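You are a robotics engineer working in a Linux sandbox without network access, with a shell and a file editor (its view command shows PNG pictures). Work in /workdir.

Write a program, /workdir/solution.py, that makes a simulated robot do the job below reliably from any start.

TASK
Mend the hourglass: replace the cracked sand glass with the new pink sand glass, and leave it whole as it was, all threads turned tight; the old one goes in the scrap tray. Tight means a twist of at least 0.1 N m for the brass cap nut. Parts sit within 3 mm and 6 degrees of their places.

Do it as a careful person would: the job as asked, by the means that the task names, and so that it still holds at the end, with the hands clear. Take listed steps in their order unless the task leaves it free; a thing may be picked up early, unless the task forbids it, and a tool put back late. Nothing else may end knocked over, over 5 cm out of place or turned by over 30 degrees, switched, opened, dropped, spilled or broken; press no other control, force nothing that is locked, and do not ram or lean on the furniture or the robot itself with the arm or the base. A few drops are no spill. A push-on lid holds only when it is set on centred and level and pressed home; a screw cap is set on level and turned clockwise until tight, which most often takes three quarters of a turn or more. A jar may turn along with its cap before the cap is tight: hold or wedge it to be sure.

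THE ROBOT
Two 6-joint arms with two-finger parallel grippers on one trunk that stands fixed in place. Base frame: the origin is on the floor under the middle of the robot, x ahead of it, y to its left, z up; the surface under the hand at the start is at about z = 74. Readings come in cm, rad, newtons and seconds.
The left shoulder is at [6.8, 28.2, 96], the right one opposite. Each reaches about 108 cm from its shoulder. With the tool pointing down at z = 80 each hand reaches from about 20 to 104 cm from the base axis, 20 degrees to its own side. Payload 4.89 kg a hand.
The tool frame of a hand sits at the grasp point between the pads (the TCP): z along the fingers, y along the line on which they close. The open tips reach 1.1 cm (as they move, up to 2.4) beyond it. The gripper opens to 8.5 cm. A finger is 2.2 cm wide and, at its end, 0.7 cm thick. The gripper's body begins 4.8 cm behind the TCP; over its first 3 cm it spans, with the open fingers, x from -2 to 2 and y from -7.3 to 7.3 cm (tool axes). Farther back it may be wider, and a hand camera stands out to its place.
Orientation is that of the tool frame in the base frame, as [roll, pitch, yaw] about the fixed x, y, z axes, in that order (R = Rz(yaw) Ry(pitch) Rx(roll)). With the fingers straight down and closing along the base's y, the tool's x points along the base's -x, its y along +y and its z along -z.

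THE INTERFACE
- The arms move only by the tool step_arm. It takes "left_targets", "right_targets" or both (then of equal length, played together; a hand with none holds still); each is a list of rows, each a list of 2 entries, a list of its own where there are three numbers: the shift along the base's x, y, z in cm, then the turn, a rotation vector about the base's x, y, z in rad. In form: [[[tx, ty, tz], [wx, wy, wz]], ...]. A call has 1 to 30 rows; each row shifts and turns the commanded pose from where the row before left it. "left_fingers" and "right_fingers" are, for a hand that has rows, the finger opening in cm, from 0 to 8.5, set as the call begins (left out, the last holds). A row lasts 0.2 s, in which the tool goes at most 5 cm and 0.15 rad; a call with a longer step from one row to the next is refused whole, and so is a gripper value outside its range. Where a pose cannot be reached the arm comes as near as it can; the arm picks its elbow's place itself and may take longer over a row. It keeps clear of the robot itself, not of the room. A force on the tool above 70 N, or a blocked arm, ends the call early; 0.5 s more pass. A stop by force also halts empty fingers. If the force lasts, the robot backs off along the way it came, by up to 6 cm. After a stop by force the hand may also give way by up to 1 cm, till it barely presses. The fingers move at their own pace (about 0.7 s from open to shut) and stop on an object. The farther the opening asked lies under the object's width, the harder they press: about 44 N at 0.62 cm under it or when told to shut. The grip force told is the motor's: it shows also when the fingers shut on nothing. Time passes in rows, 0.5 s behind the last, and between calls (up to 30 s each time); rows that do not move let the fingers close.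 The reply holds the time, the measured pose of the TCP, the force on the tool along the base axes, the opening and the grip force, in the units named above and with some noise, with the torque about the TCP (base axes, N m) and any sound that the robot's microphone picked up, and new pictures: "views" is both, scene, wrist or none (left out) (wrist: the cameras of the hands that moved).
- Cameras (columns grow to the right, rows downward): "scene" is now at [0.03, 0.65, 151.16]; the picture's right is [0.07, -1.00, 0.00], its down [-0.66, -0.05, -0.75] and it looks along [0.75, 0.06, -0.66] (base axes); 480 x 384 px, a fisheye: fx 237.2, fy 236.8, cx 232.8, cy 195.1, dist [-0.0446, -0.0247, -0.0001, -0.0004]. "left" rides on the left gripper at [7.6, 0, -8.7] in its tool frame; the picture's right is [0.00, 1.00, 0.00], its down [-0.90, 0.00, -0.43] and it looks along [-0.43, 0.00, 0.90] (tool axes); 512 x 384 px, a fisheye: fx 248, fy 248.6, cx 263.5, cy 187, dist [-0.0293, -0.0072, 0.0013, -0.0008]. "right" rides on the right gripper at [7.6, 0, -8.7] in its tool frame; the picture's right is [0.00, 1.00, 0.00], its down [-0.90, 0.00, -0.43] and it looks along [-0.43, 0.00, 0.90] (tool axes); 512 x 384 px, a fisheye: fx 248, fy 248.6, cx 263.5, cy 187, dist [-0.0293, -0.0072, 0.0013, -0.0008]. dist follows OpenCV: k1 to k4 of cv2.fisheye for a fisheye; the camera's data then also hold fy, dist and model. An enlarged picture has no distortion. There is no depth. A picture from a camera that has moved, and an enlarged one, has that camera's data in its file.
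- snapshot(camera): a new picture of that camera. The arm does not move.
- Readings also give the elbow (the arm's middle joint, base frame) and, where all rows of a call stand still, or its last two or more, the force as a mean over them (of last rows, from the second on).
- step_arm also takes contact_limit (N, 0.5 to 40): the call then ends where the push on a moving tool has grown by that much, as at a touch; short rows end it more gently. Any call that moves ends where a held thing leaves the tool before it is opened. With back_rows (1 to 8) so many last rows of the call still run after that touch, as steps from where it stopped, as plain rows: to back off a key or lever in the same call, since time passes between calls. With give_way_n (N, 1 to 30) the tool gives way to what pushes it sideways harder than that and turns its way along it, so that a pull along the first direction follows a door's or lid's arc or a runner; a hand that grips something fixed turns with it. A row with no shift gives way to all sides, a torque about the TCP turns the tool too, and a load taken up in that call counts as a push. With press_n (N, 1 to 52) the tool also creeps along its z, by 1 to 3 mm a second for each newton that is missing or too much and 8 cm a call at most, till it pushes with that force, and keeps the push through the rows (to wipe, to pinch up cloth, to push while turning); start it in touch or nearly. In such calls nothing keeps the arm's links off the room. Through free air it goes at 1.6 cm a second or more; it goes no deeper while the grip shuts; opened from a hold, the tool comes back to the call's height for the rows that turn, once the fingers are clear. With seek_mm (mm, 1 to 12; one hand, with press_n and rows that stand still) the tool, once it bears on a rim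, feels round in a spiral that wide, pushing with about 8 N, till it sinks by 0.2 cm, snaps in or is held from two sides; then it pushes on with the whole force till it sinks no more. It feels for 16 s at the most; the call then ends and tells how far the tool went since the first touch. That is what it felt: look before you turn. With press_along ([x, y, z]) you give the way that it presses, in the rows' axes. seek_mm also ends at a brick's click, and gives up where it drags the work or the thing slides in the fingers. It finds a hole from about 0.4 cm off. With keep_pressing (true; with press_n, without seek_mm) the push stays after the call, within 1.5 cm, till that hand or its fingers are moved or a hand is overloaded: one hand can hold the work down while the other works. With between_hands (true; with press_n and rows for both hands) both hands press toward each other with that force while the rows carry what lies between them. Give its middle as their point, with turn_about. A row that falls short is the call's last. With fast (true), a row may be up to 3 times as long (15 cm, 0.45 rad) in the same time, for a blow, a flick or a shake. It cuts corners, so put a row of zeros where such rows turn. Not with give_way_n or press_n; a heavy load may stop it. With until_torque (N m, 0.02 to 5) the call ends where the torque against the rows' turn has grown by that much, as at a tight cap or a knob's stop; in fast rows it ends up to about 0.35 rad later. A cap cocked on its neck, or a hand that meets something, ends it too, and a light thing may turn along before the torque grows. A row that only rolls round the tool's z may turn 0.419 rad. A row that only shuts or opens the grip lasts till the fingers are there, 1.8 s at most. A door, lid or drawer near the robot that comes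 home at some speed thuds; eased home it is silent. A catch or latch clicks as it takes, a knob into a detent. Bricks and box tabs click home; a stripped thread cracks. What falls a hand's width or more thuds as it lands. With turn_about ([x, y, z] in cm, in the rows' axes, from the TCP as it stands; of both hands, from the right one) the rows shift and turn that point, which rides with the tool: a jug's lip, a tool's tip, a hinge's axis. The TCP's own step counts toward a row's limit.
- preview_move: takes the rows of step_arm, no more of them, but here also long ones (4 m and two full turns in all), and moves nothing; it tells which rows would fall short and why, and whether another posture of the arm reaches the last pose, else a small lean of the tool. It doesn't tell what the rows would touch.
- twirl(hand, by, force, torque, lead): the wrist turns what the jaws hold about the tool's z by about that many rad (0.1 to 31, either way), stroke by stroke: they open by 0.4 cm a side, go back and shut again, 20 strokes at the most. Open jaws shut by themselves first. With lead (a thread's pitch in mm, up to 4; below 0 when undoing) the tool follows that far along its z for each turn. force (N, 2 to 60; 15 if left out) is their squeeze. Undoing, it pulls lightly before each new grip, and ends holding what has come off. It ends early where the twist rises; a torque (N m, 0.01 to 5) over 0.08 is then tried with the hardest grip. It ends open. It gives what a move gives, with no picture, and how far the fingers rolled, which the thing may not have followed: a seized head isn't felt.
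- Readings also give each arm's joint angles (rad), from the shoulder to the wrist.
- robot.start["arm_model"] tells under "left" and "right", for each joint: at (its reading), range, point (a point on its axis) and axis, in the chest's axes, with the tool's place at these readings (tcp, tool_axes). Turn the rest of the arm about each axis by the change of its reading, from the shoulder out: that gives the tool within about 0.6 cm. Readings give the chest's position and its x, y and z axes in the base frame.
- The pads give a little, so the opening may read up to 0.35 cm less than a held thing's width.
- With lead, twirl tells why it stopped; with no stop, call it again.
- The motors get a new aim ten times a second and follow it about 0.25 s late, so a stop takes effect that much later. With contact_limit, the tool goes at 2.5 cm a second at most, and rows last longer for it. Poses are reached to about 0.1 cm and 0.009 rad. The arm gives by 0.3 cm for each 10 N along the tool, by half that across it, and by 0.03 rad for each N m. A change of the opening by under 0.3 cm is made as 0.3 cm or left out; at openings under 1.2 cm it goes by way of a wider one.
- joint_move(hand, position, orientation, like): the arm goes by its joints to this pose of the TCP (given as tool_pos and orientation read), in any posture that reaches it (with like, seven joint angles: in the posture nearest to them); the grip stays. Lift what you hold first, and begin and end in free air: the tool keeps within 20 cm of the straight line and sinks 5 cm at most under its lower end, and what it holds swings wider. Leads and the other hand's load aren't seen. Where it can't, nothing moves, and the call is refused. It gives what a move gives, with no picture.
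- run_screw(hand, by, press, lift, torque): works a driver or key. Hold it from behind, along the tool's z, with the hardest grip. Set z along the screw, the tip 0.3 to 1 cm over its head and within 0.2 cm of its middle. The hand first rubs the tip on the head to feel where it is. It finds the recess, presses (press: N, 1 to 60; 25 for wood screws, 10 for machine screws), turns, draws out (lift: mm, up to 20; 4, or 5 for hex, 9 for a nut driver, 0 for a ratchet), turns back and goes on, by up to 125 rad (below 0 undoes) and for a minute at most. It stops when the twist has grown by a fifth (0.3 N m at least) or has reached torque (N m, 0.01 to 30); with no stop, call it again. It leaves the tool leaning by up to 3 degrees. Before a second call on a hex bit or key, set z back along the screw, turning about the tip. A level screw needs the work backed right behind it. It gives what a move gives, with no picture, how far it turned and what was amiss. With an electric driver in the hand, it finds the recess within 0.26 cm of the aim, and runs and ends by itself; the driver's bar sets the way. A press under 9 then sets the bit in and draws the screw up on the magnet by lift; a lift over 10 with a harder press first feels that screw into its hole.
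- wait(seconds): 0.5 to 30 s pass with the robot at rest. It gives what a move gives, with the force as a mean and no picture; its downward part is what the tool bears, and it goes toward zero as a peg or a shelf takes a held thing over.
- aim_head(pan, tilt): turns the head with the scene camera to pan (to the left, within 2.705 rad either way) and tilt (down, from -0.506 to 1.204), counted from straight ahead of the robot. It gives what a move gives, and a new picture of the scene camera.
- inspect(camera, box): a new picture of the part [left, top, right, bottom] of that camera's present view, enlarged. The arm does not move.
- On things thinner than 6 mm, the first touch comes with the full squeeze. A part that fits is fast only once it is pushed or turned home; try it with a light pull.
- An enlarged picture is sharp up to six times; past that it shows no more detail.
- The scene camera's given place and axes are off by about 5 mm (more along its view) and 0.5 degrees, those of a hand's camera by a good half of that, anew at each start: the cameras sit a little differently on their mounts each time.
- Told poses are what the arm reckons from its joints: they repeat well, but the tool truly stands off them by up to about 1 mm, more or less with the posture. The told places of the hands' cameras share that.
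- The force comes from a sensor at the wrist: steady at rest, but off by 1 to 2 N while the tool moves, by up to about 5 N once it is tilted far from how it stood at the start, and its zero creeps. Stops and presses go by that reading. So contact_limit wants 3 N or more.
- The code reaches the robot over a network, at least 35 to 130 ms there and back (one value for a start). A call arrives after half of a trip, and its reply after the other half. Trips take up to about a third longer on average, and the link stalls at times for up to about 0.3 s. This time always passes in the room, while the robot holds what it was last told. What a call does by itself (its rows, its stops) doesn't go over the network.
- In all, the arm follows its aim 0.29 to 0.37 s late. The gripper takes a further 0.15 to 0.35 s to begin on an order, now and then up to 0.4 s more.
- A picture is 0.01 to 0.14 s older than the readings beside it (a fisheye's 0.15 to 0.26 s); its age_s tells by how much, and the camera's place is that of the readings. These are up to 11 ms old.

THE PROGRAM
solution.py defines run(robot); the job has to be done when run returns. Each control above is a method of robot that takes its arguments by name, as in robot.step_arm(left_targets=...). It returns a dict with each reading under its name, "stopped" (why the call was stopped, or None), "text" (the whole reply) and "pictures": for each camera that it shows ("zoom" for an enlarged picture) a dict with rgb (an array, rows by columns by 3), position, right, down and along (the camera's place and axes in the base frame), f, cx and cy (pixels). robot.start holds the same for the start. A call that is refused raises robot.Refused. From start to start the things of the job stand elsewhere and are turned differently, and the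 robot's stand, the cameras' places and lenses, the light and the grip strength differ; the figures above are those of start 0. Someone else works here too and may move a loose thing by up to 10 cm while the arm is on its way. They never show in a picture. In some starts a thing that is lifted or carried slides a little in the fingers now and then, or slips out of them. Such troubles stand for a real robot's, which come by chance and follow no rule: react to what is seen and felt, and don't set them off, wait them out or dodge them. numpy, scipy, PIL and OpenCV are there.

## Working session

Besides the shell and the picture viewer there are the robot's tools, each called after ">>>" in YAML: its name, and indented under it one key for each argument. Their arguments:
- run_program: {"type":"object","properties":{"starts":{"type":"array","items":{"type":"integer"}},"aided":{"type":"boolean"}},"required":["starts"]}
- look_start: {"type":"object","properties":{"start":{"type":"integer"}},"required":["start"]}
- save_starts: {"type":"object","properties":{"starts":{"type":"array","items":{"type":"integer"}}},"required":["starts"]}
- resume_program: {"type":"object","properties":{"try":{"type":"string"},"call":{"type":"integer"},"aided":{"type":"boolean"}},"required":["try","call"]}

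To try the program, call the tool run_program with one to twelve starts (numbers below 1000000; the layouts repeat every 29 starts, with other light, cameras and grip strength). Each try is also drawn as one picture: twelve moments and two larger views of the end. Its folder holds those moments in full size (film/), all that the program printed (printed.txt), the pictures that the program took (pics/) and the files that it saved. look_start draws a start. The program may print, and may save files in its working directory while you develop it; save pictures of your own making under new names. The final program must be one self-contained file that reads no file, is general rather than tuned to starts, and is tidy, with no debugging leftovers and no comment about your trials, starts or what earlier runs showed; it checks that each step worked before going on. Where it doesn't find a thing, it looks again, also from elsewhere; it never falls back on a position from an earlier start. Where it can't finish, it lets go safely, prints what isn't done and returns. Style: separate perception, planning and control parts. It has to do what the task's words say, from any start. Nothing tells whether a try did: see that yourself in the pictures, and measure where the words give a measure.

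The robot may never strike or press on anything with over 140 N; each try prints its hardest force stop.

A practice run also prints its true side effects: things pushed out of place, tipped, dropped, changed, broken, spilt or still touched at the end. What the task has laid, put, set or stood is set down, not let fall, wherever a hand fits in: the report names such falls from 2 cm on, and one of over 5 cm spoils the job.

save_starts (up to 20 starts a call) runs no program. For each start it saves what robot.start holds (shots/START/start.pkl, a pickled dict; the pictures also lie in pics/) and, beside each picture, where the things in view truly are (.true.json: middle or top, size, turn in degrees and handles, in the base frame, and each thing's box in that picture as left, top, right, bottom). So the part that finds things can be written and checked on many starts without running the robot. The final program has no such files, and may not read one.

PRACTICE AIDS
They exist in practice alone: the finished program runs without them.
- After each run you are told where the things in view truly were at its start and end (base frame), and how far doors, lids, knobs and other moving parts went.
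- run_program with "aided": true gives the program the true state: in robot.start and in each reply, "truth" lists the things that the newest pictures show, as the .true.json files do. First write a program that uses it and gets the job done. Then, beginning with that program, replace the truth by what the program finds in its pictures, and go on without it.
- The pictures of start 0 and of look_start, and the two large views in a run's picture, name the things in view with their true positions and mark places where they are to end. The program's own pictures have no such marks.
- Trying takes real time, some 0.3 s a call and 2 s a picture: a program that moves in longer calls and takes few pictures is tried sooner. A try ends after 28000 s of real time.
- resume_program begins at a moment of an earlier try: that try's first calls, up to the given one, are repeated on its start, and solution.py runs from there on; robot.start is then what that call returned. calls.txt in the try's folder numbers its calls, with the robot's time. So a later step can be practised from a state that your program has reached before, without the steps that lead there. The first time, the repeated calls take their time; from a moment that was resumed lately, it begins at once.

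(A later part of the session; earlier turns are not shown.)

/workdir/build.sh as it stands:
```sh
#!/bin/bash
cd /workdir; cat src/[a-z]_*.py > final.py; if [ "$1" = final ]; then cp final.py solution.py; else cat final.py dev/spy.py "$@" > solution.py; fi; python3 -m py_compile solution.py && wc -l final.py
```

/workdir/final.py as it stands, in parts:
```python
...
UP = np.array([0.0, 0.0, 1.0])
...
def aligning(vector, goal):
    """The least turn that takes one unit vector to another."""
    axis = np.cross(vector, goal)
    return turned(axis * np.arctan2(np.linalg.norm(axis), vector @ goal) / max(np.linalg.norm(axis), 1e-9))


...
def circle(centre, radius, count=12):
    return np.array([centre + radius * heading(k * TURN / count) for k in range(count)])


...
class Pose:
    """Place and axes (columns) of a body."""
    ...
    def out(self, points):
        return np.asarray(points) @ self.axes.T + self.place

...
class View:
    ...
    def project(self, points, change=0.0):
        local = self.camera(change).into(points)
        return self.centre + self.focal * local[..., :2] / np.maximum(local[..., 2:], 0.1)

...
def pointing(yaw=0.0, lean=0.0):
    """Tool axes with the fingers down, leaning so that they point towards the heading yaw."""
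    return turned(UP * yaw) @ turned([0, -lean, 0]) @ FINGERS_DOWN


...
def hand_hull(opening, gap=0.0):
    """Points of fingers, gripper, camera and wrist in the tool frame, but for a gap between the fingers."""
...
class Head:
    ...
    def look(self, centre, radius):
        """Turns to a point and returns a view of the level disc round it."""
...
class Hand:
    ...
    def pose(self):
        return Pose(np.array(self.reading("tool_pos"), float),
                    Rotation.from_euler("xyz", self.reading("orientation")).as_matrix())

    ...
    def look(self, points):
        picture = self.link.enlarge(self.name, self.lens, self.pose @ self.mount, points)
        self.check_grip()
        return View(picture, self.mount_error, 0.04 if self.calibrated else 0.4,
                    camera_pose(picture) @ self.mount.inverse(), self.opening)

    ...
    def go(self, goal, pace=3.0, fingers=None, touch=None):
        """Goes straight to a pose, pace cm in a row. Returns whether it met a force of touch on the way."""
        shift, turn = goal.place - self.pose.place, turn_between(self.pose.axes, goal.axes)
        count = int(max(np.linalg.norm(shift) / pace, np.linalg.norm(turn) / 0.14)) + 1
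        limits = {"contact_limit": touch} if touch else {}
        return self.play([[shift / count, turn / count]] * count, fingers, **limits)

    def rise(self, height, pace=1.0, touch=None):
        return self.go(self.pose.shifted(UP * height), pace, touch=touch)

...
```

```bash
cd /workdir && awk '/== STEP drop 1/,0' runs/043_start107/log.txt | awk '!/FIT/ || ($0 ~ /s=0\.[4-9]/)' | grep -v "^   T " | cut -c1-200 | head -150
```

```text
== STEP drop 1 1378.1
[47] view_round.look.enlarge ZOOM {'camera': 'left', 'box': [209, 178, 315, 284]}
   FIT nut [69.33  4.71 89.34] yaw 174.7 tilt 28.9 d=[ 0.2  -0.01 -0.05] s=0.61 err= w=2.07 nut:0.61
   FIT nut [69.33  4.71 89.34] yaw 174.7 tilt 28.9 d=[ 0.2  -0.01 -0.05] s=0.61 err= w=2.07 nut:0.61
   HOLD cap nut shift [ 0.01 -0.    0.  ] turn [0.09 0.14 0.13] at [-0.02  0.    1.57]
[48] <module>.scenario._recover ZOOM {'camera': 'left', 'box': [200, 150, 330, 280]}
PRINT drop 1 True 0 [('ap nut', [66.6, 8.2, 91.2], 0), ('ap nut', [69.6, 4.8, 90.2], 29)]
[50] travel.cross.go l t=1382.5 p=[70.44, 5.08, 95.74] tilt=[-462. -137.] q6=-2.658 F=[-1.9, 1.3, -3.6] Mz=0.14 w=2.07 g=11.0  
[51] travel.cross.go l t=1386.6 p=[64.14, 10.04, 96.57] tilt=[ 289. -179.] q6=-0.271 F=[-0.8, -1.3, 0.0] Mz=0.1 w=2.07 g=11.1  
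[52] _run_code.<module>.scenario l t=1388.8 p=[64.14, 10.03, 96.58] tilt=[ 289. -179.] q6=-0.271 F=[-0.7, -1.1, 0.2] Mz=0.09 w=3.82 g=0.0  
DROPPED the cap nut has left the fingers
== STEP drop 2 1388.8
[54] travel.cross.go l t=1392.3 p=[64.15, 10.03, 100.1] tilt=[ 289. -179.] q6=-0.271 F=[-0.3, -1.3, 0.3] Mz=0.07 w=3.82 g=0.0  
[55] travel.cross.go l t=1393.9 p=[56.67, 14.06, 109.97] tilt=[ 5. -2.] q6=-0.234 F=[-2.0, 0.4, -0.9] Mz=0.02 w=8.5 g=0.1  
[57] view_round.look.enlarge ZOOM {'camera': 'left', 'box': [139, 24, 386, 271]}
   FIT nut [64.98  9.66 90.25] yaw -51.9 tilt 0.0 d=[-0.2   0.05 -0.  ] s=0.56 err= w=8.5 nut:0.56
   FIT nut [64.74 10.32 91.3 ] yaw 124.7 tilt 90.0 d=[-0.18  0.12 -0.  ] s=0.40 err= w=8.5 nut:0.40
   FIT nut [55.34 11.36 91.3 ] yaw -122.5 tilt 90.0 d=[0.06 0.02 0.  ] s=0.40 err= w=8.5 nut:0.40
[59] travel.cross.go l t=1397.8 p=[56.7, 14.04, 109.96] tilt=[ 2. -2.] q6=0.0 F=[-1.3, 0.0, -0.5] Mz=0.01 w=8.5 g=0.0  
[60] travel.cross.go l t=1402.9 p=[65.07, 9.68, 98.98] tilt=[-4. -3.] q6=-2.948 F=[-2.3, 0.8, 0.0] Mz=0.03 w=3.16 g=0.1  
[61] find.travel.go l t=1404.3 p=[64.98, 9.67, 97.54] tilt=[ 7. -4.] q6=-2.946 F=[-2.2, 0.3, 0.1] Mz=0.02 w=3.16 g=0.0  
[63] view_round.look.enlarge ZOOM {'camera': 'left', 'box': [218, 149, 308, 239]}
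   FIT nut [65.1   9.6  90.25] yaw -51.9 tilt 0.0 d=[ 0.13 -0.06 -0.  ] s=0.63 err= w=3.16 nut:0.63
   FIT nut [65.1   9.6  90.25] yaw -51.9 tilt 0.0 d=[ 0.01 -0.01 -0.  ] s=0.63 err= w=3.16 nut:0.63
   FIT nut [65.1   9.61 90.25] yaw -51.9 tilt 0.3 d=[ 0.01  0.   -0.  ] s=0.63 err= w=3.16 nut:0.63
[65] travel.cross.go l t=1415.5 p=[65.22, 9.63, 97.56] tilt=[ 2. -0.] q6=0.045 F=[-2.0, 0.2, -0.8] Mz=0.01 w=3.16 g=0.0  
[66] pick_up.take.go l t=1416.4 p=[65.09, 9.55, 97.46] tilt=[ 2. -0.] q6=0.054 F=[-1.7, 0.4, -0.8] Mz=0.01 w=3.16 g=0.0  
[67] pick_up.take.go l t=1418.8 p=[65.12, 9.64, 94.28] tilt=[ 2. -2.] q6=0.051 F=[-2.0, -0.1, -0.6] Mz=0.01 w=3.16 g=0.1 STOP stopped in row 9 (left hand): the force on the tool changed by as much as 
TB take < pick_up < fetch < st
PRINT Trouble in 'drop 2': the fingers came down on the cap nut.
[68] _recover.free_fingers.set_fingers l t=1419.9 p=[65.12, 9.64, 94.29] tilt=[ 2. -2.] q6=0.051 F=[-2.2, 0.5, -0.6] Mz=0.01 w=3.55 g=0.0  
== STEP drop 2 1419.9
[70] travel.cross.go l t=1421.0 p=[65.07, 9.66, 95.28] tilt=[ 2. -2.] q6=0.051 F=[-2.2, 0.1, -1.0] Mz=0.01 w=3.55 g=0.1  
[71] travel.cross.go l t=1422.6 p=[65.12, 9.65, 97.51] tilt=[-7.  0.] q6=0.049 F=[-1.5, 0.3, -0.8] Mz=0.01 w=3.16 g=0.1  
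[73] view_round.look.enlarge ZOOM {'camera': 'left', 'box': [217, 149, 307, 239]}
   FIT nut [65.02  9.62 90.25] yaw -51.9 tilt 0.0 d=[-0.08  0.01  0.  ] s=0.55 err= w=3.16 nut:0.55
[75] pick_up.take.go l t=1425.0 p=[64.99, 9.57, 97.51] tilt=[ 2. -2.] q6=0.044 F=[-1.8, 0.2, -0.9] Mz=0.01 w=3.16 g=0.0  
[76] pick_up.take.go l t=1427.8 p=[65.06, 9.54, 93.02] tilt=[-0. -2.] q6=0.052 F=[-2.1, 0.1, -0.4] Mz=0.03 w=3.16 g=0.0  
[77] take.settle.go l t=1428.7 p=[64.96, 9.67, 93.06] tilt=[ 2. -2.] q6=0.051 F=[-2.0, 0.8, -0.4] Mz=0.03 w=3.16 g=0.1  
[78] take.settle.go l t=1429.7 p=[65.05, 9.65, 92.95] tilt=[2. 7.] q6=0.052 F=[-2.1, 0.2, 0.0] Mz=0.02 w=3.16 g=0.0  
[79] take.close_on.set_fingers l t=1431.0 p=[64.95, 9.53, 92.95] tilt=[-3.  5.] q6=0.052 F=[-4.4, -0.8, 0.0] Mz=-0.01 w=1.99 g=9.0  
[80] pick_up.rise.go l t=1432.4 p=[65.06, 9.59, 93.82] tilt=[-0.  7.] q6=0.051 F=[-4.3, 0.3, -2.0] Mz=-0.02 w=1.99 g=9.0  
[82] view_round.look.enlarge ZOOM {'camera': 'left', 'box': [212, 179, 318, 285]}
   FIT nut [65.17  9.62 91.15] yaw -51.9 tilt 0.4 d=[ 0.03 -0.07  0.03] s=0.60 err= w=1.99 nut:0.60
   FIT nut [65.17  9.62 91.15] yaw -51.9 tilt 0.4 d=[ 0.03 -0.06  0.03] s=0.60 err= w=1.99 nut:0.60
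   HOLD cap nut shift [-0.04 -0.09  0.01] turn [ 0.28 -0.13  0.15] at [-0.09  0.01  1.54]
[83] <module>.scenario._recover ZOOM {'camera': 'left', 'box': [200, 150, 330, 280]}
PRINT drop 2 True 44 [('ap nut', [66.8, 8.2, 91.2], 0), ('ap nut', [60.0, 11.7, 91.2], 0), ('ap nut', [65.0, 9.5, 92.1], 0)]
[84] travel.cross.go l t=1435.0 p=[65.05, 9.66, 96.04] tilt=[-0.  8.] q6=0.052 F=[-1.6, 0.3, -1.4] Mz=0.0 w=1.99 g=8.9  
[86] travel.cross.go l t=1439.8 p=[70.35, 4.83, 96.06] tilt=[-464. -130.] q6=-2.662 F=[-2.9, 1.7, -3.2] Mz=0.19 w=1.99 g=9.2  
[87] scenario.travel.go l t=1442.6 p=[70.46, 4.92, 91.85] tilt=[-463. -128.] q6=-2.663 F=[-1.4, 1.7, -3.0] Mz=0.17 w=1.99 g=8.5 STOP stopped in row 6 (left hand): the force on the tool changed by as m
DROPPED something is in the hand's way
== STEP drop 3 1442.6
[89] view_round.look.enlarge ZOOM {'camera': 'left', 'box': [209, 179, 315, 285]}
   FIT nut [69.26  4.56 89.52] yaw 154.2 tilt 28.9 d=[ 0.16  0.   -0.01] s=0.61 err= w=1.99 nut:0.61
   FIT nut [69.26  4.56 89.52] yaw 154.2 tilt 28.9 d=[ 0.16  0.01 -0.01] s=0.60 err= w=1.99 nut:0.60
   HOLD cap nut shift [ 0.01 -0.01 -0.  ] turn [0.14 0.14 0.19] at [-0.08 -0.    1.54]
[90] <module>.scenario._recover ZOOM {'camera': 'left', 'box': [200, 150, 330, 280]}
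PRINT drop 3 True 0 [('ap nut', [66.8, 8.2, 91.2], 0), ('ap nut', [69.6, 4.6, 90.4], 29)]
[92] travel.cross.go l t=1447.0 p=[70.4, 4.89, 95.88] tilt=[-463. -128.] q6=-2.663 F=[-2.3, 1.6, -3.7] Mz=0.14 w=1.99 g=8.8  
[93] travel.cross.go l t=1451.2 p=[61.21, 10.48, 96.58] tilt=[ 295. -180.] q6=-0.264 F=[-0.1, -0.9, -0.5] Mz=0.06 w=2.03 g=9.1  
[94] _run_code.<module>.scenario l t=1453.1 p=[61.21, 10.49, 96.56] tilt=[ 294. -179.] q6=-0.264 F=[-0.4, -0.6, -0.3] Mz=0.05 w=3.74 g=0.0  
DROPPED the cap nut has left the fingers
== STEP drop 4 1453.1
[96] travel.cross.go l t=1456.7 p=[61.23, 10.5, 99.95] tilt=[ 294. -179.] q6=-0.264 F=[-0.3, -0.2, -0.3] Mz=0.02 w=3.74 g=0.1  
[97] travel.cross.go l t=1458.9 p=[53.88, 14.67, 110.09] tilt=[-1.  2.] q6=-0.246 F=[-1.8, 0.6, -0.8] Mz=0.0 w=8.5 g=0.0  
[99] view_round.look.enlarge ZOOM {'camera': 'left', 'box': [139, 26, 385, 272]}
   FIT nut [62.37  9.99 90.25] yaw -71.1 tilt 0.0 d=[ 0.07 -0.01 -0.  ] s=0.53 err= w=8.5 nut:0.53
   FIT nut [61.4  10.59 91.3 ] yaw -32.8 tilt 90.0 d=[-0.1   0.13  0.  ] s=0.52 err= w=8.5 nut:0.52
   FIT nut [62.38  9.96 92.25] yaw 108.9 tilt 180.0 d=[ 0.09 -0.03  0.  ] s=0.44 err= w=8.5 nut:0.44
[101] travel.cross.go l t=1463.5 p=[62.36, 9.94, 99.11] tilt=[-5.  4.] q6=-0.955 F=[-2.3, 0.7, -0.3] Mz=0.02 w=3.2 g=0.0  
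[102] find.travel.go l t=1464.9 p=[62.39, 10.03, 97.45] tilt=[5. 4.] q6=-0.953 F=[-1.6, 0.9, -0.2] Mz=0.04 w=3.2 g=0.0  
[104] view_round.look.enlarge ZOOM {'camera': 'left', 'box': [217, 149, 307, 239]}
   FIT nut [62.46  9.96 90.24] yaw -71.1 tilt 0.0 d=[ 0.09 -0.02 -0.01] s=0.43 err= w=3.2 nut:0.43
   FIT nut [62.46  9.96 90.24] yaw -71.1 tilt 0.0 d=[ 0.01 -0.   -0.01] s=0.43 err= w=3.2 nut:0.43
   FIT nut [62.48  9.95 90.2 ] yaw -71.1 tilt 0.5 d=[ 0.03 -0.02 -0.05] s=0.48 err= w=3.2 nut:0.48
[106] pick_up.take.go l t=1472.1 p=[62.49, 10.01, 97.46] tilt=[ 3. -7.] q6=-0.965 F=[-1.8, 0.6, 0.0] Mz=0.03 w=3.2 g=0.0  
[107] pick_up.take.go l t=1474.7 p=[62.47, 9.88, 92.99] tilt=[-7.  2.] q6=-0.953 F=[-1.8, 0.5, -0.4] Mz=0.03 w=3.2 g=0.0  
[108] take.settle.go l t=1475.7 p=[62.49, 9.99, 92.99] tilt=[3. 3.] q6=-0.953 F=[-1.6, 0.4, 0.1] Mz=0.02 w=3.2 g=0.0  
[109] take.close_on.set_fingers l t=1476.8 p=[62.49, 9.99, 93.01] tilt=[5. 4.] q6=-0.953 F=[-1.9, -0.1, 0.0] Mz=0.03 w=2.07 g=8.3  
[110] pick_up.rise.go l t=1478.2 p=[62.46, 9.98, 93.86] tilt=[3. 1.] q6=-0.953 F=[-2.0, 0.3, -1.6] Mz=0.0 w=2.07 g=9.0  
[112] view_round.look.enlarge ZOOM {'camera': 'left', 'box': [208, 178, 314, 284]}
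   FIT nut [62.53 10.02 91.12] yaw -71.1 tilt 0.3 d=[0.11 0.08 0.02] s=0.59 err= w=2.07 nut:0.59
   FIT nut [62.53 10.02 91.12] yaw -71.1 tilt 0.3 d=[0.11 0.08 0.02] s=0.58 err= w=2.07 nut:0.58
   HOLD cap nut shift [-0.01  0.06 -0.04] turn [ 0.1  -0.14  0.12] at [-0.03  0.01  1.55]
[113] <module>.scenario._recover ZOOM {'camera': 'left', 'box': [200, 150, 330, 280]}
PRINT drop 4 True 25 [('ap nut', [66.8, 8.2, 91.2], 0), ('ap nut', [60.0, 11.8, 91.2], 0), ('ap nut', [62.4, 9.9, 92.1], 0)]
[114] travel.cross.go l t=1480.8 p=[62.43, 10.0, 96.17] tilt=[3. 3.] q6=-0.953 F=[-2.2, 0.3, -1.7] Mz=0.0 w=2.07 g=8.9  
[115] travel.cross.go l t=1483.0 p=[54.63, 11.68, 96.07] tilt=[ 389. -206.] q6=-0.187 F=[-0.3, -0.7, 0.1] Mz=0.06 w=2.07 g=9.2  
[116] scenario.travel.go l t=1487.3 p=[54.6, 11.63, 87.1] tilt=[ 383. -201.] q6=-0.176 F=[0.3, -0.4, 0.5] Mz=0.03 w=2.07 g=8.8  
[117] scenario.travel.go l t=1490.1 p=[54.71, 11.6, 82.06] tilt=[ 383. -201.] q6=-0.178 F=[-0.3, -0.5, 0.3] Mz=0.06 w=2.07 g=8.8  
[118] _run_code.<module>.scenario l t=1492.0 p=[54.7, 11.61, 82.04] tilt=[ 392. -202.] q6=-0.178 F=[-0.1, -0.5, 0.6] Mz=0.05 w=3.78 g=0.1  
DROPPED the cap nut has left the fingers
== STEP drop 5 1492.0
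[120] travel.cross.go l t=1496.4 p=[54.67, 11.64, 99.02] tilt=[ 392. -202.] q6=-0.178 F=[-0.2, 0.0, 0.1] Mz=0.01 w=3.78 g=0.0  
[121] travel.cross.go l t=1498.6 p=[47.7, 16.02, 110.06] tilt=[-5.  3.] q6=-0.271 F=[-1.2, 0.9, -0.7] Mz=0.0 w=8.46 g=0.0  
[123] view_round.look.enlarge ZOOM {'camera': 'left', 'box': [140, 26, 386, 272]}
   FIT nut [55.05 10.27 91.3 ] yaw 68.9 tilt 90.0 d=[ 0.21 -0.02  0.  ] s=0.47 err= w=8.46 nut:0.47
   FIT nut [55.77 12.14 91.3 ] yaw -111.6 tilt 90.0 d=[0.16 0.   0.  ] s=0.40 err= w=8.46 nut:0.40
   FIT nut [55.2  11.12 92.25] yaw 153.6 tilt 180.0 d=[ 0.1  -0.08 -0.  ] s=0.46 err= w=8.46 nut:0.46
   FIT nut [55.64  8.87 74.04] yaw -26.4 tilt 0.0 d=[ 0.26 -0.05  0.  ] s=0.47 err= w=8.46 nut:0.47
   FIT nut [56.78  8.67 75.09] yaw 168.2 tilt 90.0 d=[-0.07 -0.01  0.  ] s=0.50 err= w=8.46 nut:0.50
   FIT nut [54.79  9.04 75.09] yaw 168.5 tilt 90.0 d=[-0.1  -0.03  0.  ] s=0.53 err= w=8.46 nut:0.53
   FIT nut [55.58  8.86 76.04] yaw 153.6 tilt 180.0 d=[-0.1  -0.06  0.  ] s=0.59 err= w=8.46 nut:0.59
   FIT nut [54.99  9.33 74.74] yaw -26.4 tilt 0.0 d=[-0.18 -0.04 -0.  ] s=0.46 err= w=8.46 nut:0.46
   FIT nut [56.56  8.62 75.79] yaw 156.9 tilt 90.0 d=[-0.01  0.    0.  ] s=0.58 err= w=8.46 nut:0.58
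   FIT nut [54.68  9.38 75.79] yaw 157.3 tilt 90.0 d=[-0.04 -0.01  0.  ] s=0.49 err= w=8.46 nut:0.49
   FIT nut [55.26  9.06 76.74] yaw 153.6 tilt 180.0 d=[ 0.1  -0.01 -0.  ] s=0.47 err= w=8.46 nut:0.47
TB choice < <lambda> < find < pick_up < fetch < st
PRINT Trouble in 'drop 5': the left hand cannot get at the cap nut.
== STEP drop 5 1498.6
[124] travel.cross.go l t=1502.3 p=[47.99, 14.09, 109.96] tilt=[ 2. -4.] q6=-0.267 F=[-2.1, 0.3, -0.4] Mz=0.01 w=8.46 g=0.1  
[126] view_round.look.enlarge ZOOM {'camera': 'left', 'box': [141, 24, 387, 271]}
   FIT nut [55.11 10.86 90.25] yaw -113.4 tilt 0.0 d=[ 0.01 -0.03  0.  ] s=0.43 err= w=8.46 nut:0.43
   FIT nut [55.97 11.4  91.3 ] yaw -133.9 tilt 90.0 d=[ 0.11 -0.06 -0.  ] s=0.40 err= w=8.46 nut:0.40
   FIT nut [56.28 13.44 92.25] yaw 66.6 tilt 180.0 d=[-0.18  0.21 -0.  ] s=0.40 err= w=8.46 nut:0.40
   FIT nut [55.66  8.86 74.04] yaw -113.4 tilt 0.0 d=[ 0.29 -0.14  0.  ] s=0.49 err= w=8.46 nut:0.49
   FIT nut [56.76  8.74 75.09] yaw 169.0 tilt 90.0 d=[-0.08 -0.02 -0.  ] s=0.56 err= w=8.46 nut:0.56
   FIT nut [54.81  9.1  75.09] yaw -11.3 tilt 90.0 d=[-0.06 -0.06  0.  ] s=0.55 err= w=8.46 nut:0.55
   FIT nut [55.5   8.96 76.04] yaw 66.6 tilt 180.0 d=[-0.16 -0.04 -0.  ] s=0.57 err= w=8.46 nut:0.57
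   FIT nut [55.03  9.23 74.74] yaw -113.4 tilt 0.0 d=[-0.13 -0.16 -0.  ] s=0.42 err= w=8.46 nut:0.42
   FIT nut [56.56  8.62 75.79] yaw 156.9 tilt 90.0 d=[-0.01 -0.01  0.  ] s=0.51 err= w=8.46 nut:0.51
   FIT nut [54.68  9.41 75.79] yaw 157.7 tilt 90.0 d=[-0.04  0.    0.  ] s=0.51 err= w=8.46 nut:0.51
   FIT nut [55.17  9.14 76.74] yaw 66.6 tilt 180.0 d=[ 0.    0.04 -0.  ] s=0.51 err= w=8.46 nut:0.51
[128] travel.cross.go l t=1507.3 p=[55.57, 13.88, 99.18] tilt=[ 496. -281.] q6=-0.26 F=[-0.6, -0.5, 0.7] Mz=0.08 w=3.2 g=0.1  
[129] find.travel.go l t=1513.3 p=[55.56, 13.89, 86.27] tilt=[ 503. -281.] q6=-0.26 F=[-0.3, -1.0, 0.5] Mz=0.11 w=3.2 g=0.1  
[130] find.travel.go l t=1516.0 p=[55.56, 13.83, 81.25] tilt=[ 503. -281.] q6=-0.26 F=[-0.1, -0.9, 0.9] Mz=0.1 w=3.2 g=0.1  
[132] view_round.look.enlarge ZOOM {'camera': 'left', 'box': [218, 109, 308, 199]}
[133] travel.cross.go l t=1519.2 p=[55.56, 13.8, 99.04] tilt=[ 496. -286.] q6=-0.269 F=[-0.3, -0.4, -0.2] Mz=0.05 w=3.2 g=0.0  
[134] travel.cross.go l t=1521.0 p=[48.41, 17.92, 110.05] tilt=[ 4. -1.] q6=-0.276 F=[-1.8, 0.4, -0.6] Mz=0.01 w=8.5 g=0.2  
[136] view_round.look.enlarge ZOOM {'camera': 'left', 'box': [139, 24, 385, 271]}
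   FIT nut [55.15 11.89 90.25] yaw 66.6 tilt 0.0 d=[-0.17  0.27 -0.  ] s=0.44 err= w=8.5 nut:0.44
   FIT nut [54.46 12.67 91.3 ] yaw 134.5 tilt 90.0 d=[-0.01  0.19 -0.  ] s=0.51 err= w=8.5 nut:0.51
   FIT nut [55.42 11.65 92.25] yaw -113.4 tilt 180.0 d=[ 0.1   0.03 -0.  ] s=0.52 err= w=8.5 nut:0.52
   FIT nut [55.31  9.08 74.04] yaw 66.6 tilt 0.0 d=[-0.07 -0.16  0.  ] s=0.45 err= w=8.5 nut:0.45
   FIT nut [57.    8.77 75.09] yaw 168.6 tilt 90.0 d=[0.15 0.07 0.  ] s=0.47 err= w=8.5 nut:0.47
   FIT nut [54.7   9.21 75.09] yaw 169.6 tilt 90.0 d=[-0.19  0.12 -0.  ] s=0.50 err= w=8.5 nut:0.50
   FIT nut [55.41  8.97 76.04] yaw -113.4 tilt 180.0 d=[0.03 0.03 0.  ] s=0.54 err= w=8.5 nut:0.54
   FIT nut [55.05  9.31 74.74] yaw 66.6 tilt 0.0 d=[-0.03 -0.13 -0.  ] s=0.45 err= w=8.5 nut:0.45
   FIT nut [56.55  8.69 75.79] yaw 156.7 tilt 90.0 d=[0.06 0.01 0.  ] s=0.49 err= w=8.5 nut:0.49
   FIT nut [54.67  9.48 75.79] yaw 157.4 tilt 90.0 d=[0.03 0.04 0.  ] s=0.41 err= w=8.5 nut:0.41
   FIT nut [55.09  9.23 76.74] yaw -113.4 tilt 180.0 d=[ 0.01  0.09 -0.  ] s=0.48 err= w=8.5 nut:0.48
[137] travel.cross.go l t=1525.8 p=[47.97, 10.01, 110.06] tilt=[4. 2.] q6=0.782 F=[-2.0, 0.6, -0.9] Mz=0.02 w=8.5 g=0.0  
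[139] view_round.look.enlarge ZOOM {'camera': 'left', 'box': [141, 24, 387, 271]}
   FIT nut [55.71  8.9  74.04] yaw 66.6 tilt 0.0 d=[0.03 0.06 0.  ] s=0.52 err= w=8.5 nut:0.52
   FIT nut [57.13  9.27 75.09] yaw -1.0 tilt 90.0 d=[-0.04  0.14 -0.  ] s=0.52 err= w=8.5 nut:0.52
   FIT nut [55.03  8.89 75.09] yaw 0.1 tilt 90.0 d=[-0.14 -0.24 -0.  ] s=0.46 err= w=8.5 nut:0.46
   FIT nut [55.77  8.93 76.04] yaw -113.4 tilt 180.0 d=[0.09 0.09 0.  ] s=0.44 err= w=8.5 nut:0.44
   FIT nut [55.02  8.97 74.74] yaw 66.6 tilt 0.0 d=[-0.17  0.13 -0.  ] s=0.49 err= w=8.5 nut:0.49
   FIT nut [56.63  8.39 75.79] yaw 158.3 tilt 90.0 d=[0.04 0.01 0.  ] s=0.53 err= w=8.5 nut:0.53
```

```bash
cd /workdir && awk '/== STEP drop 1/{exit} {print}' runs/043_start107/log.txt | awk '!/FIT/ || ($0 ~ /s=0\.[4-9]/)' | cut -c1-250 | head -90
```

```text
[1] _run_code.<module>.scenario ZOOM {'camera': 'left', 'box': [200, 150, 330, 280]}
   T frame [62.1, 6.9, 82.5] -75.0 0 | pink [62.0, 7.0, 82.3] -119.0 0 | plate [62.1, 7.0, 90.0] -75.0 0 | nut [66.6, 8.2, 91.2] 161.0 0 | nut [59.6, 11.6, 91.2] -106.0 0 | nut [60.0, 3.5, 91.2] -164.0 0 | cracked [82.0, -14.5, 81.6] -129.0 0 | tray 
== STEP at knob 0
[2] travel.cross.go r t=1314.0 p=[45.99, -37.97, 109.99] tilt=[-1. -1.] q6=-0.236 F=[0.0, 0.0, -1.1] Mz=0.04 w=8.46 g=0.2  
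[3] travel.cross.go l t=1314.9 p=[60.14, 3.56, 99.05] tilt=[-11.   8.] q6=-1.236 F=[-1.9, 0.3, -0.5] Mz=0.0 w=3.59 g=0.0  
[4] travel.cross.go l t=1317.3 p=[52.69, 8.76, 110.02] tilt=[ 1. -2.] q6=-0.241 F=[-1.7, 0.1, -0.4] Mz=0.0 w=8.5 g=0.1  
[6] view_round.look.enlarge ZOOM {'camera': 'left', 'box': [142, 25, 388, 271]}
   T frame [62.1, 6.9, 82.5] -75.0 0 | pink [62.0, 7.0, 82.3] -119.0 0 | plate [62.1, 7.0, 90.0] -75.0 0 | nut [66.6, 8.2, 91.2] 161.0 0 | nut [59.6, 11.6, 91.2] -106.0 0 | nut [60.0, 3.5, 91.2] -164.0 0 | cracked [82.0, -14.5, 81.6] -129.0 0 | tray 
   FIT nut [60.13  3.61 90.25] yaw -0.0 tilt 0.0 d=[-0.07  0.22 -0.  ] s=0.44 err= w=8.5 nut:0.44
   FIT nut [60.15  3.49 92.25] yaw 180.0 tilt 180.0 d=[-0.05  0.1   0.  ] s=0.41 err= w=8.5 nut:0.41
   FIT nut [56.29 11.11 91.3 ] yaw -88.9 tilt 90.0 d=[ 0.07  0.06 -0.  ] s=0.45 err= w=8.5 nut:0.45
   FIT nut [56.27 12.09 92.25] yaw -180.0 tilt 180.0 d=[-0.13 -0.16 -0.  ] s=0.44 err= w=8.5 nut:0.44
[8] travel.cross.go l t=1321.4 p=[60.19, 3.66, 99.02] tilt=[-3.  4.] q6=-0.202 F=[-2.5, 0.0, -0.5] Mz=0.02 w=3.24 g=0.1  
[9] find.travel.go l t=1322.7 p=[60.1, 3.56, 97.47] tilt=[-2.  3.] q6=-0.201 F=[-1.9, -0.3, -0.2] Mz=0.02 w=3.24 g=0.1  
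[11] view_round.look.enlarge ZOOM {'camera': 'left', 'box': [219, 149, 309, 239]}
   T frame [62.1, 6.9, 82.5] -75.0 0 | pink [62.0, 7.0, 82.3] -119.0 0 | plate [62.1, 7.0, 90.0] -75.0 0 | nut [66.6, 8.2, 91.2] 161.0 0 | nut [59.6, 11.6, 91.2] -106.0 0 | nut [60.0, 3.5, 91.2] -164.0 0 | cracked [82.0, -14.5, 81.6] -129.0 0 | tray 
   FIT nut [60.15  3.63 90.25] yaw -0.0 tilt 0.0 d=[0.02 0.02 0.  ] s=0.50 err= w=3.24 nut:0.50
   FIT nut [60.15  3.63 90.25] yaw -0.0 tilt 0.0 d=[-0.02 -0.02  0.  ] s=0.50 err= w=3.24 nut:0.50
   FIT nut [60.14  3.62 90.27] yaw -0.0 tilt 0.6 d=[-0.03 -0.03  0.02] s=0.52 err= w=3.24 nut:0.52
[13] pick_up.take.go l t=1330.9 p=[60.19, 3.68, 97.51] tilt=[ 5. -5.] q6=-0.204 F=[-1.7, 0.1, -0.1] Mz=0.03 w=3.24 g=0.0  
[14] pick_up.take.go l t=1333.6 p=[60.15, 3.57, 93.01] tilt=[-6. -2.] q6=-0.202 F=[-1.9, -0.3, -0.2] Mz=0.04 w=3.24 g=0.1  
[15] take.close_on.set_fingers l t=1335.0 p=[60.16, 3.55, 93.02] tilt=[-4.  7.] q6=-0.201 F=[-1.6, -0.3, 0.1] Mz=0.03 w=2.07 g=9.3  
[16] pick_up.rise.go l t=1336.3 p=[60.15, 3.57, 93.86] tilt=[-4.  7.] q6=-0.201 F=[-1.6, -0.2, -1.0] Mz=0.01 w=2.07 g=8.8  
[18] view_round.look.enlarge ZOOM {'camera': 'left', 'box': [215, 180, 316, 281]}
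   T frame [62.1, 6.9, 82.5] -75.0 0 | pink [62.0, 7.0, 82.3] -119.0 0 | plate [62.1, 7.0, 90.0] -75.0 0 | nut [66.6, 8.2, 91.2] 161.0 0 | nut [59.6, 11.6, 91.2] -106.0 0 | nut [60.0, 3.5, 92.1] -164.0 0 | cracked [82.0, -14.5, 81.6] -129.0 0 | tray 
   FIT nut [60.16  3.67 91.18] yaw -0.0 tilt 0.7 d=[0.02 0.02 0.09] s=0.54 err= w=2.07 nut:0.54
   FIT nut [60.16  3.67 91.18] yaw -0.0 tilt 0.7 d=[0.02 0.02 0.09] s=0.54 err= w=2.07 nut:0.54
   HOLD cap nut shift [ 0.04 -0.04 -0.05] turn [-0.68 -0.22  0.04] at [0.08 0.01 1.55]
[19] <module>.scenario._recover ZOOM {'camera': 'left', 'box': [200, 150, 330, 280]}
   T frame [62.1, 6.9, 82.5] -75.0 0 | pink [62.0, 7.0, 82.3] -119.0 0 | plate [62.1, 7.0, 90.0] -75.0 0 | nut [66.6, 8.2, 91.2] 161.0 0 | nut [59.6, 11.6, 91.2] -106.0 0 | nut [60.0, 3.5, 92.1] -164.0 0 | cracked [82.0, -14.5, 81.6] -129.0 0 | tray 
PRINT at knob True 1336 [('ap nut', [66.6, 8.2, 91.2], 0), ('ap nut', [59.6, 11.6, 91.2], 0), ('ap nut', [60.0, 3.5, 92.1], 0)]
[20] travel.cross.go l t=1338.9 p=[60.16, 3.56, 95.89] tilt=[-4.  7.] q6=-0.201 F=[-1.9, -0.7, -1.0] Mz=0.01 w=2.07 g=8.7  
[21] travel.cross.go l t=1340.3 p=[59.23, 7.45, 96.56] tilt=[ 295. -182.] q6=-0.201 F=[-0.6, -1.7, -0.1] Mz=0.1 w=2.07 g=8.9  
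[22] _run_code.<module>.scenario l t=1342.2 p=[59.24, 7.44, 96.56] tilt=[ 295. -181.] q6=-0.201 F=[-0.3, -1.5, 0.5] Mz=0.1 w=3.82 g=0.0  
DROPPED the cap nut has left the fingers
== STEP drop 0 1342.2
[24] travel.cross.go l t=1345.8 p=[59.28, 7.44, 100.07] tilt=[ 295. -181.] q6=-0.201 F=[-1.3, -0.6, 0.3] Mz=0.07 w=3.82 g=0.1  
[25] travel.cross.go l t=1347.3 p=[52.04, 12.11, 110.02] tilt=[ 6. -3.] q6=-0.244 F=[-1.2, -0.3, -0.8] Mz=0.01 w=8.5 g=0.0  
[27] view_round.look.enlarge ZOOM {'camera': 'left', 'box': [140, 24, 387, 270]}
   T frame [62.1, 6.9, 82.5] -75.0 0 | pink [62.0, 7.0, 82.3] -119.0 0 | plate [62.1, 7.0, 90.0] -75.0 0 | nut [66.6, 8.2, 91.2] 161.0 0 | nut [59.6, 11.6, 91.2] -106.0 0 | nut [60.0, 6.8, 91.2] -156.0 0 | cracked [82.0, -14.5, 81.6] -129.0 0 | tray 
   FIT nut [60.13  6.93 90.25] yaw 5.7 tilt 0.0 d=[-0.17  0.14  0.  ] s=0.51 err= w=8.5 nut:0.51
   FIT nut [60.19  6.88 92.25] yaw -174.3 tilt 180.0 d=[-0.1   0.09  0.  ] s=0.48 err= w=8.5 nut:0.48
   FIT nut [56.52 12.01 91.3 ] yaw 56.9 tilt 90.0 d=[ 0.26 -0.09  0.  ] s=0.42 err= w=8.5 nut:0.42
[29] travel.cross.go l t=1352.4 p=[60.16, 6.97, 99.05] tilt=[-6.  0.] q6=0.787 F=[-1.8, 0.1, -0.2] Mz=0.02 w=3.2 g=0.0  
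[30] find.travel.go l t=1353.7 p=[60.14, 6.95, 97.52] tilt=[ 5. -2.] q6=0.785 F=[-1.9, 0.0, 0.0] Mz=0.02 w=3.2 g=0.0  
[32] view_round.look.enlarge ZOOM {'camera': 'left', 'box': [218, 148, 308, 238]}
   T frame [62.1, 6.9, 82.5] -75.0 0 | pink [62.0, 7.0, 82.3] -119.0 0 | plate [62.1, 7.0, 90.0] -75.0 0 | nut [66.6, 8.2, 91.2] 161.0 0 | nut [59.6, 11.6, 91.2] -106.0 0 | nut [60.0, 6.8, 91.2] -156.0 0 | cracked [82.0, -14.5, 81.6] -129.0 0 | tray 
   FIT nut [60.18  6.87 90.26] yaw 5.7 tilt 0.0 d=[ 0.05 -0.06  0.01] s=0.52 err= w=3.2 nut:0.52
   FIT nut [60.18  6.87 90.26] yaw 5.7 tilt 0.0 d=[-0.   -0.    0.01] s=0.52 err= w=3.2 nut:0.52
   FIT nut [60.15  6.88 90.29] yaw 5.7 tilt 0.6 d=[-0.03  0.    0.04] s=0.54 err= w=3.2 nut:0.54
[34] pick_up.take.go l t=1360.7 p=[60.13, 6.85, 97.51] tilt=[ 4. -2.] q6=0.798 F=[-2.0, 0.1, -0.1] Mz=0.02 w=3.2 g=0.2  
[35] pick_up.take.go l t=1363.5 p=[60.18, 6.83, 92.95] tilt=[-5. -1.] q6=0.796 F=[-1.5, -0.2, -0.2] Mz=0.03 w=3.2 g=0.1  
[36] take.close_on.set_fingers l t=1364.8 p=[60.14, 6.75, 92.94] tilt=[-4. -3.] q6=0.794 F=[-1.7, -1.5, -0.1] Mz=0.0 w=2.07 g=11.1  
[37] pick_up.rise.go l t=1366.2 p=[60.12, 6.81, 93.86] tilt=[-4. -4.] q6=0.792 F=[-2.3, -1.9, -0.9] Mz=-0.01 w=2.07 g=10.8  
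[39] view_round.look.enlarge ZOOM {'camera': 'left', 'box': [212, 181, 316, 285]}
   T frame [62.1, 6.9, 82.5] -75.0 0 | pink [62.0, 7.0, 82.3] -119.0 0 | plate [62.1, 7.0, 90.0] -75.0 0 | nut [66.6, 8.2, 91.2] 161.0 0 | nut [59.6, 11.6, 91.2] -106.0 0 | nut [60.0, 6.7, 92.1] -156.0 0 | cracked [82.0, -14.5, 81.6] -129.0 0 | tray 
   FIT nut [60.18  6.8  91.15] yaw 5.6 tilt 0.1 d=[ 0.03 -0.13 -0.02] s=0.69 err= w=2.07 nut:0.69
   FIT nut [60.18  6.8  91.15] yaw 5.6 tilt 0.1 d=[ 0.03 -0.13 -0.02] s=0.69 err= w=2.07 nut:0.69
   HOLD cap nut shift [ 0.07 -0.09  0.05] turn [ 0.04 -0.04  0.13] at [-0.03  0.01  1.57]
[40] <module>.scenario._recover ZOOM {'camera': 'left', 'box': [200, 150, 330, 280]}
   T frame [62.1, 6.9, 82.5] -75.0 0 | pink [62.0, 7.0, 82.3] -119.0 0 | plate [62.1, 7.0, 90.0] -75.0 0 | nut [66.6, 8.2, 91.2] 161.0 0 | nut [59.6, 11.6, 91.2] -106.0 0 | nut [60.0, 6.7, 92.1] -156.0 0 | cracked [82.0, -14.5, 81.6] -129.0 0 | tray 
PRINT drop 0 True 24 [('ap nut', [66.6, 8.2, 91.2], 0), ('ap nut', [59.6, 11.6, 91.2], 0), ('ap nut', [60.0, 6.7, 92.1], 0)]
[41] travel.cross.go l t=1368.8 p=[60.16, 6.83, 95.88] tilt=[-4. -3.] q6=0.794 F=[-1.6, 0.0, -1.7] Mz=0.02 w=2.07 g=11.4  
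[42] travel.cross.go l t=1370.7 p=[60.15, 6.71, 95.84] tilt=[-6.  3.] q6=0.002 F=[-2.3, 0.1, -1.1] Mz=0.02 w=2.07 g=11.1  
[44] travel.cross.go l t=1375.2 p=[70.29, 5.15, 96.2] tilt=[-461. -140.] q6=-2.653 F=[-2.0, 1.8, -3.3] Mz=0.18 w=2.07 g=11.0  
[45] scenario.travel.go l t=1378.1 p=[70.43, 5.11, 91.76] tilt=[-462. -137.] q6=-2.658 F=[-0.7, 1.3, -3.5] Mz=0.13 w=2.07 g=11.1 STOP stopped in row 6 (left hand): the force on the tool changed by as much as was asked; the commanded pose now lies on 
DROPPED something is in the hand's way
```

```bash
cd /workdir && tail -32 runs/043_start107/log.txt | awk '!/FIT/ || ($0 ~ /s=0\.[4-9]/)' | cut -c1-220; ls runs/043_start107/pics | tail -40 | grep png | tr '\n' ' '
```

```text
[149] travel.cross.go l t=1548.2 p=[59.14, 15.5, 95.47] tilt=[ 116. -160.] q6=-0.777 F=[-1.4, -0.4, -0.7] Mz=0.05 w=3.59 g=0.0  
[150] travel.cross.go l t=1549.8 p=[59.11, 15.38, 95.46] tilt=[ 116. -160.] q6=-0.775 F=[-0.9, -0.3, -0.9] Mz=0.03 w=3.2 g=0.1  
[151] find.travel.go l t=1554.1 p=[59.04, 15.48, 86.47] tilt=[ 108. -166.] q6=-0.785 F=[-1.3, 0.1, -0.3] Mz=0.05 w=3.2 g=0.1  
[152] find.travel.go l t=1556.5 p=[59.18, 15.49, 83.19] tilt=[ 116. -169.] q6=-0.778 F=[-1.1, -0.4, 1.2] Mz=0.06 w=3.2 g=0.0 STOP stopped in row 5 (left hand): the force on the tool changed by as much as was asked; the c
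TB travel < find < pick_up < fetch < st
PRINT Trouble in 'drop 5': something is in the hand's way.
[153] _recover.free_fingers.set_fingers l t=1558.1 p=[59.18, 15.49, 83.19] tilt=[ 114. -168.] q6=-0.778 F=[-1.5, -0.2, -0.4] Mz=0.06 w=3.59 g=0.1  
== STEP drop 5 1558.1
[155] travel.cross.go l t=1559.8 p=[59.15, 15.52, 95.48] tilt=[ 115. -166.] q6=-0.777 F=[-1.0, -0.3, -1.1] Mz=0.03 w=3.59 g=0.1  
[156] travel.cross.go l t=1561.4 p=[59.14, 15.41, 95.44] tilt=[ 109. -161.] q6=-0.782 F=[-1.4, -0.1, -0.2] Mz=0.04 w=3.2 g=0.1  
[157] find.travel.go l t=1565.8 p=[59.13, 15.5, 86.44] tilt=[ 109. -161.] q6=-0.784 F=[-1.4, 0.0, 0.2] Mz=0.06 w=3.2 g=0.0  
[158] find.travel.go l t=1568.3 p=[59.21, 15.48, 83.18] tilt=[ 125. -167.] q6=-0.775 F=[-1.0, -0.1, 0.5] Mz=0.04 w=3.2 g=0.0 STOP stopped in row 5 (left hand): the force on the tool changed by as much as was asked; the c
TB travel < find < pick_up < fetch < st
PRINT Trouble in 'drop 5': something is in the hand's way.
[159] _recover.free_fingers.set_fingers l t=1569.8 p=[59.11, 15.49, 83.19] tilt=[ 115. -165.] q6=-0.775 F=[-1.4, -0.2, 0.2] Mz=0.06 w=3.63 g=0.1  
== STEP drop 5 1569.8
[161] travel.cross.go l t=1571.5 p=[59.13, 15.52, 95.44] tilt=[ 116. -163.] q6=-0.775 F=[-1.5, -0.1, -1.0] Mz=0.04 w=3.59 g=0.0  
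[162] travel.cross.go l t=1573.1 p=[59.13, 15.46, 95.51] tilt=[ 113. -166.] q6=-0.784 F=[-1.2, -0.1, -0.9] Mz=0.03 w=3.2 g=0.1  
[163] find.travel.go l t=1577.5 p=[59.17, 15.44, 86.47] tilt=[ 113. -166.] q6=-0.784 F=[-0.9, -0.2, -0.4] Mz=0.05 w=3.2 g=0.0  
[164] find.travel.go l t=1579.9 p=[59.16, 15.45, 83.21] tilt=[ 114. -165.] q6=-0.775 F=[-1.1, -0.2, 0.3] Mz=0.04 w=3.24 g=0.0 STOP stopped in row 5 (left hand): the force on the tool changed by as much as was asked; the 
TB travel < find < pick_up < fetch < st
PRINT Trouble in 'drop 5': something is in the hand's way.
[165] _recover.free_fingers.set_fingers l t=1581.5 p=[59.16, 15.45, 83.21] tilt=[ 113. -164.] q6=-0.775 F=[-1.2, 0.1, -1.1] Mz=0.05 w=3.63 g=0.0  
== STEP drop 5 1581.5
[167] travel.cross.go l t=1583.2 p=[59.07, 15.47, 95.41] tilt=[ 115. -163.] q6=-0.775 F=[-1.3, 0.1, -0.8] Mz=0.04 w=3.63 g=0.0  
[168] travel.cross.go l t=1584.8 p=[59.17, 15.48, 95.55] tilt=[ 112. -165.] q6=-0.784 F=[-1.4, 0.2, -0.9] Mz=0.04 w=3.24 g=0.1  
[169] find.travel.go l t=1589.1 p=[59.07, 15.47, 86.49] tilt=[ 112. -165.] q6=-0.784 F=[-1.3, 0.1, -0.1] Mz=0.06 w=3.24 g=0.1  
[170] find.travel.go l t=1591.5 p=[59.11, 15.46, 83.23] tilt=[ 113. -160.] q6=-0.775 F=[-1.4, -0.3, -0.4] Mz=0.05 w=3.24 g=0.0 STOP stopped in row 5 (left hand): the force on the tool changed by as much as was asked; the
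TB travel < find < pick_up < fetch < st
PRINT Trouble in 'drop 5': something is in the hand's way.
PRINT drop 5 False 100 [('ap nut', [60.0, 11.7, 91.2], 0), ('ap nut', [55.5, 8.8, 75.0], 87)]
END 1591.5 35.718098075
819_zoom.png 826_zoom.png 827_zoom.png 836_zoom.png 842_zoom.png 853_zoom.png 862_zoom.png 863_zoom.png 869_zoom.png 870_zoom.png 879_zoom.png 884_zoom.png 892_zoom.png 893_zoom.png 904_zoom.png 907_zoom.png 913_zoom.png 917_zoom.png 920_zoom.png 923_zoom.png 
```

```bash
cd /workdir && cat dev/sc_common.py - > dev/sc7.py <<'E'
def scenario(j,steps):
    h=j.left; h.rise(8)
    for k,yaw in enumerate((np.pi/2,0.0)):
        h.go(Pose(np.array([50,0,112.]),pointing(yaw,0.0)),3,3.2) if k==0 else h.go(Pose(np.array([50,0,112.]),pointing(0,0.0)),3,8.5)
        h.go(Pose(np.array([45,0,118.]),aligning(-UP,np.array([-0.6,0,-0.8]))@h.pose.axes),3)
        c=h.pose.out([0,0,-10]); v=j.head.look(c,17)
        im=np.ascontiguousarray(cv2.resize(v.rgb[...,::-1].astype('u1'),None,fx=2,fy=2,interpolation=cv2.INTER_CUBIC))
        im=(255*(im/255.)**0.55).astype('u1')
        P=hand_hull(h.opening); P=P[np.abs(P[:,1])<1e-6] if k==0 else P[np.abs(P[:,0])<1e-6]
        for u in v.project(h.pose.out(P)): cv2.circle(im,tuple(int(x) for x in u*2+.5),2,(0,255,0),-1)
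        cv2.imwrite(f'hull{k}.png',im)
E
python dev/res.py 041_start107 11 dev/sc7.py
```

```text
1829 final.py
put the end plate on call 427
```

>>> resume_program:
  try: "042_start107"
  call: 722

```text
start 107: the program ran to its end; ended at 1328 s after 11 calls; force stops 0; side effects: none; picture: runs/044_start107/film.png
truly, at the start (base frame, cm): hourglass frame middle [80.5, 6.0, 83.2], turned -90.0 degrees; pink sand glass middle [86.5, 19.0, 81.2], turned -90.0 degrees; hourglass end plate middle [80.5, 6.0, 90.7], turned -90.0 degrees; brass cap nut middle [85.2, 6.0, 91.9], turned -90.0 degrees; brass cap nut middle [78.2, 10.0, 91.9], turned -90.0 degrees; cracked sand glass middle [80.5, 6.0, 83.0], turned -90.0 degrees; scrap tray top [83.5, -14.0, 75.1], turned -90.0 degrees
truly, at the end (base frame, cm): hourglass frame middle [62.1, 6.9, 82.5], turned -75.0 degrees; pink sand glass middle [62.0, 7.0, 82.3], turned -119.0 degrees; hourglass end plate middle [62.1, 7.0, 90.0], turned -75.0 degrees; brass cap nut middle [66.6, 8.2, 91.2], turned 161.0 degrees; brass cap nut middle [59.6, 11.6, 91.2], turned -106.0 degrees; brass cap nut middle [60.0, 3.5, 91.2], turned -164.0 degrees; cracked sand glass middle [82.0, -14.5, 81.6], turned -129.0 degrees; scrap tray top [83.5, -14.0, 75.1], turned -90.0 degrees
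```

```bash
cd /workdir && python -c "
import cv2,numpy as np
a=[cv2.resize(cv2.imread(f'runs/044_start107/hull{k}.png'),(800,800)) for k in (0,1)]; cv2.imwrite('/tmp/a.png',np.hstack(a))"
```

```text
(no output)
```

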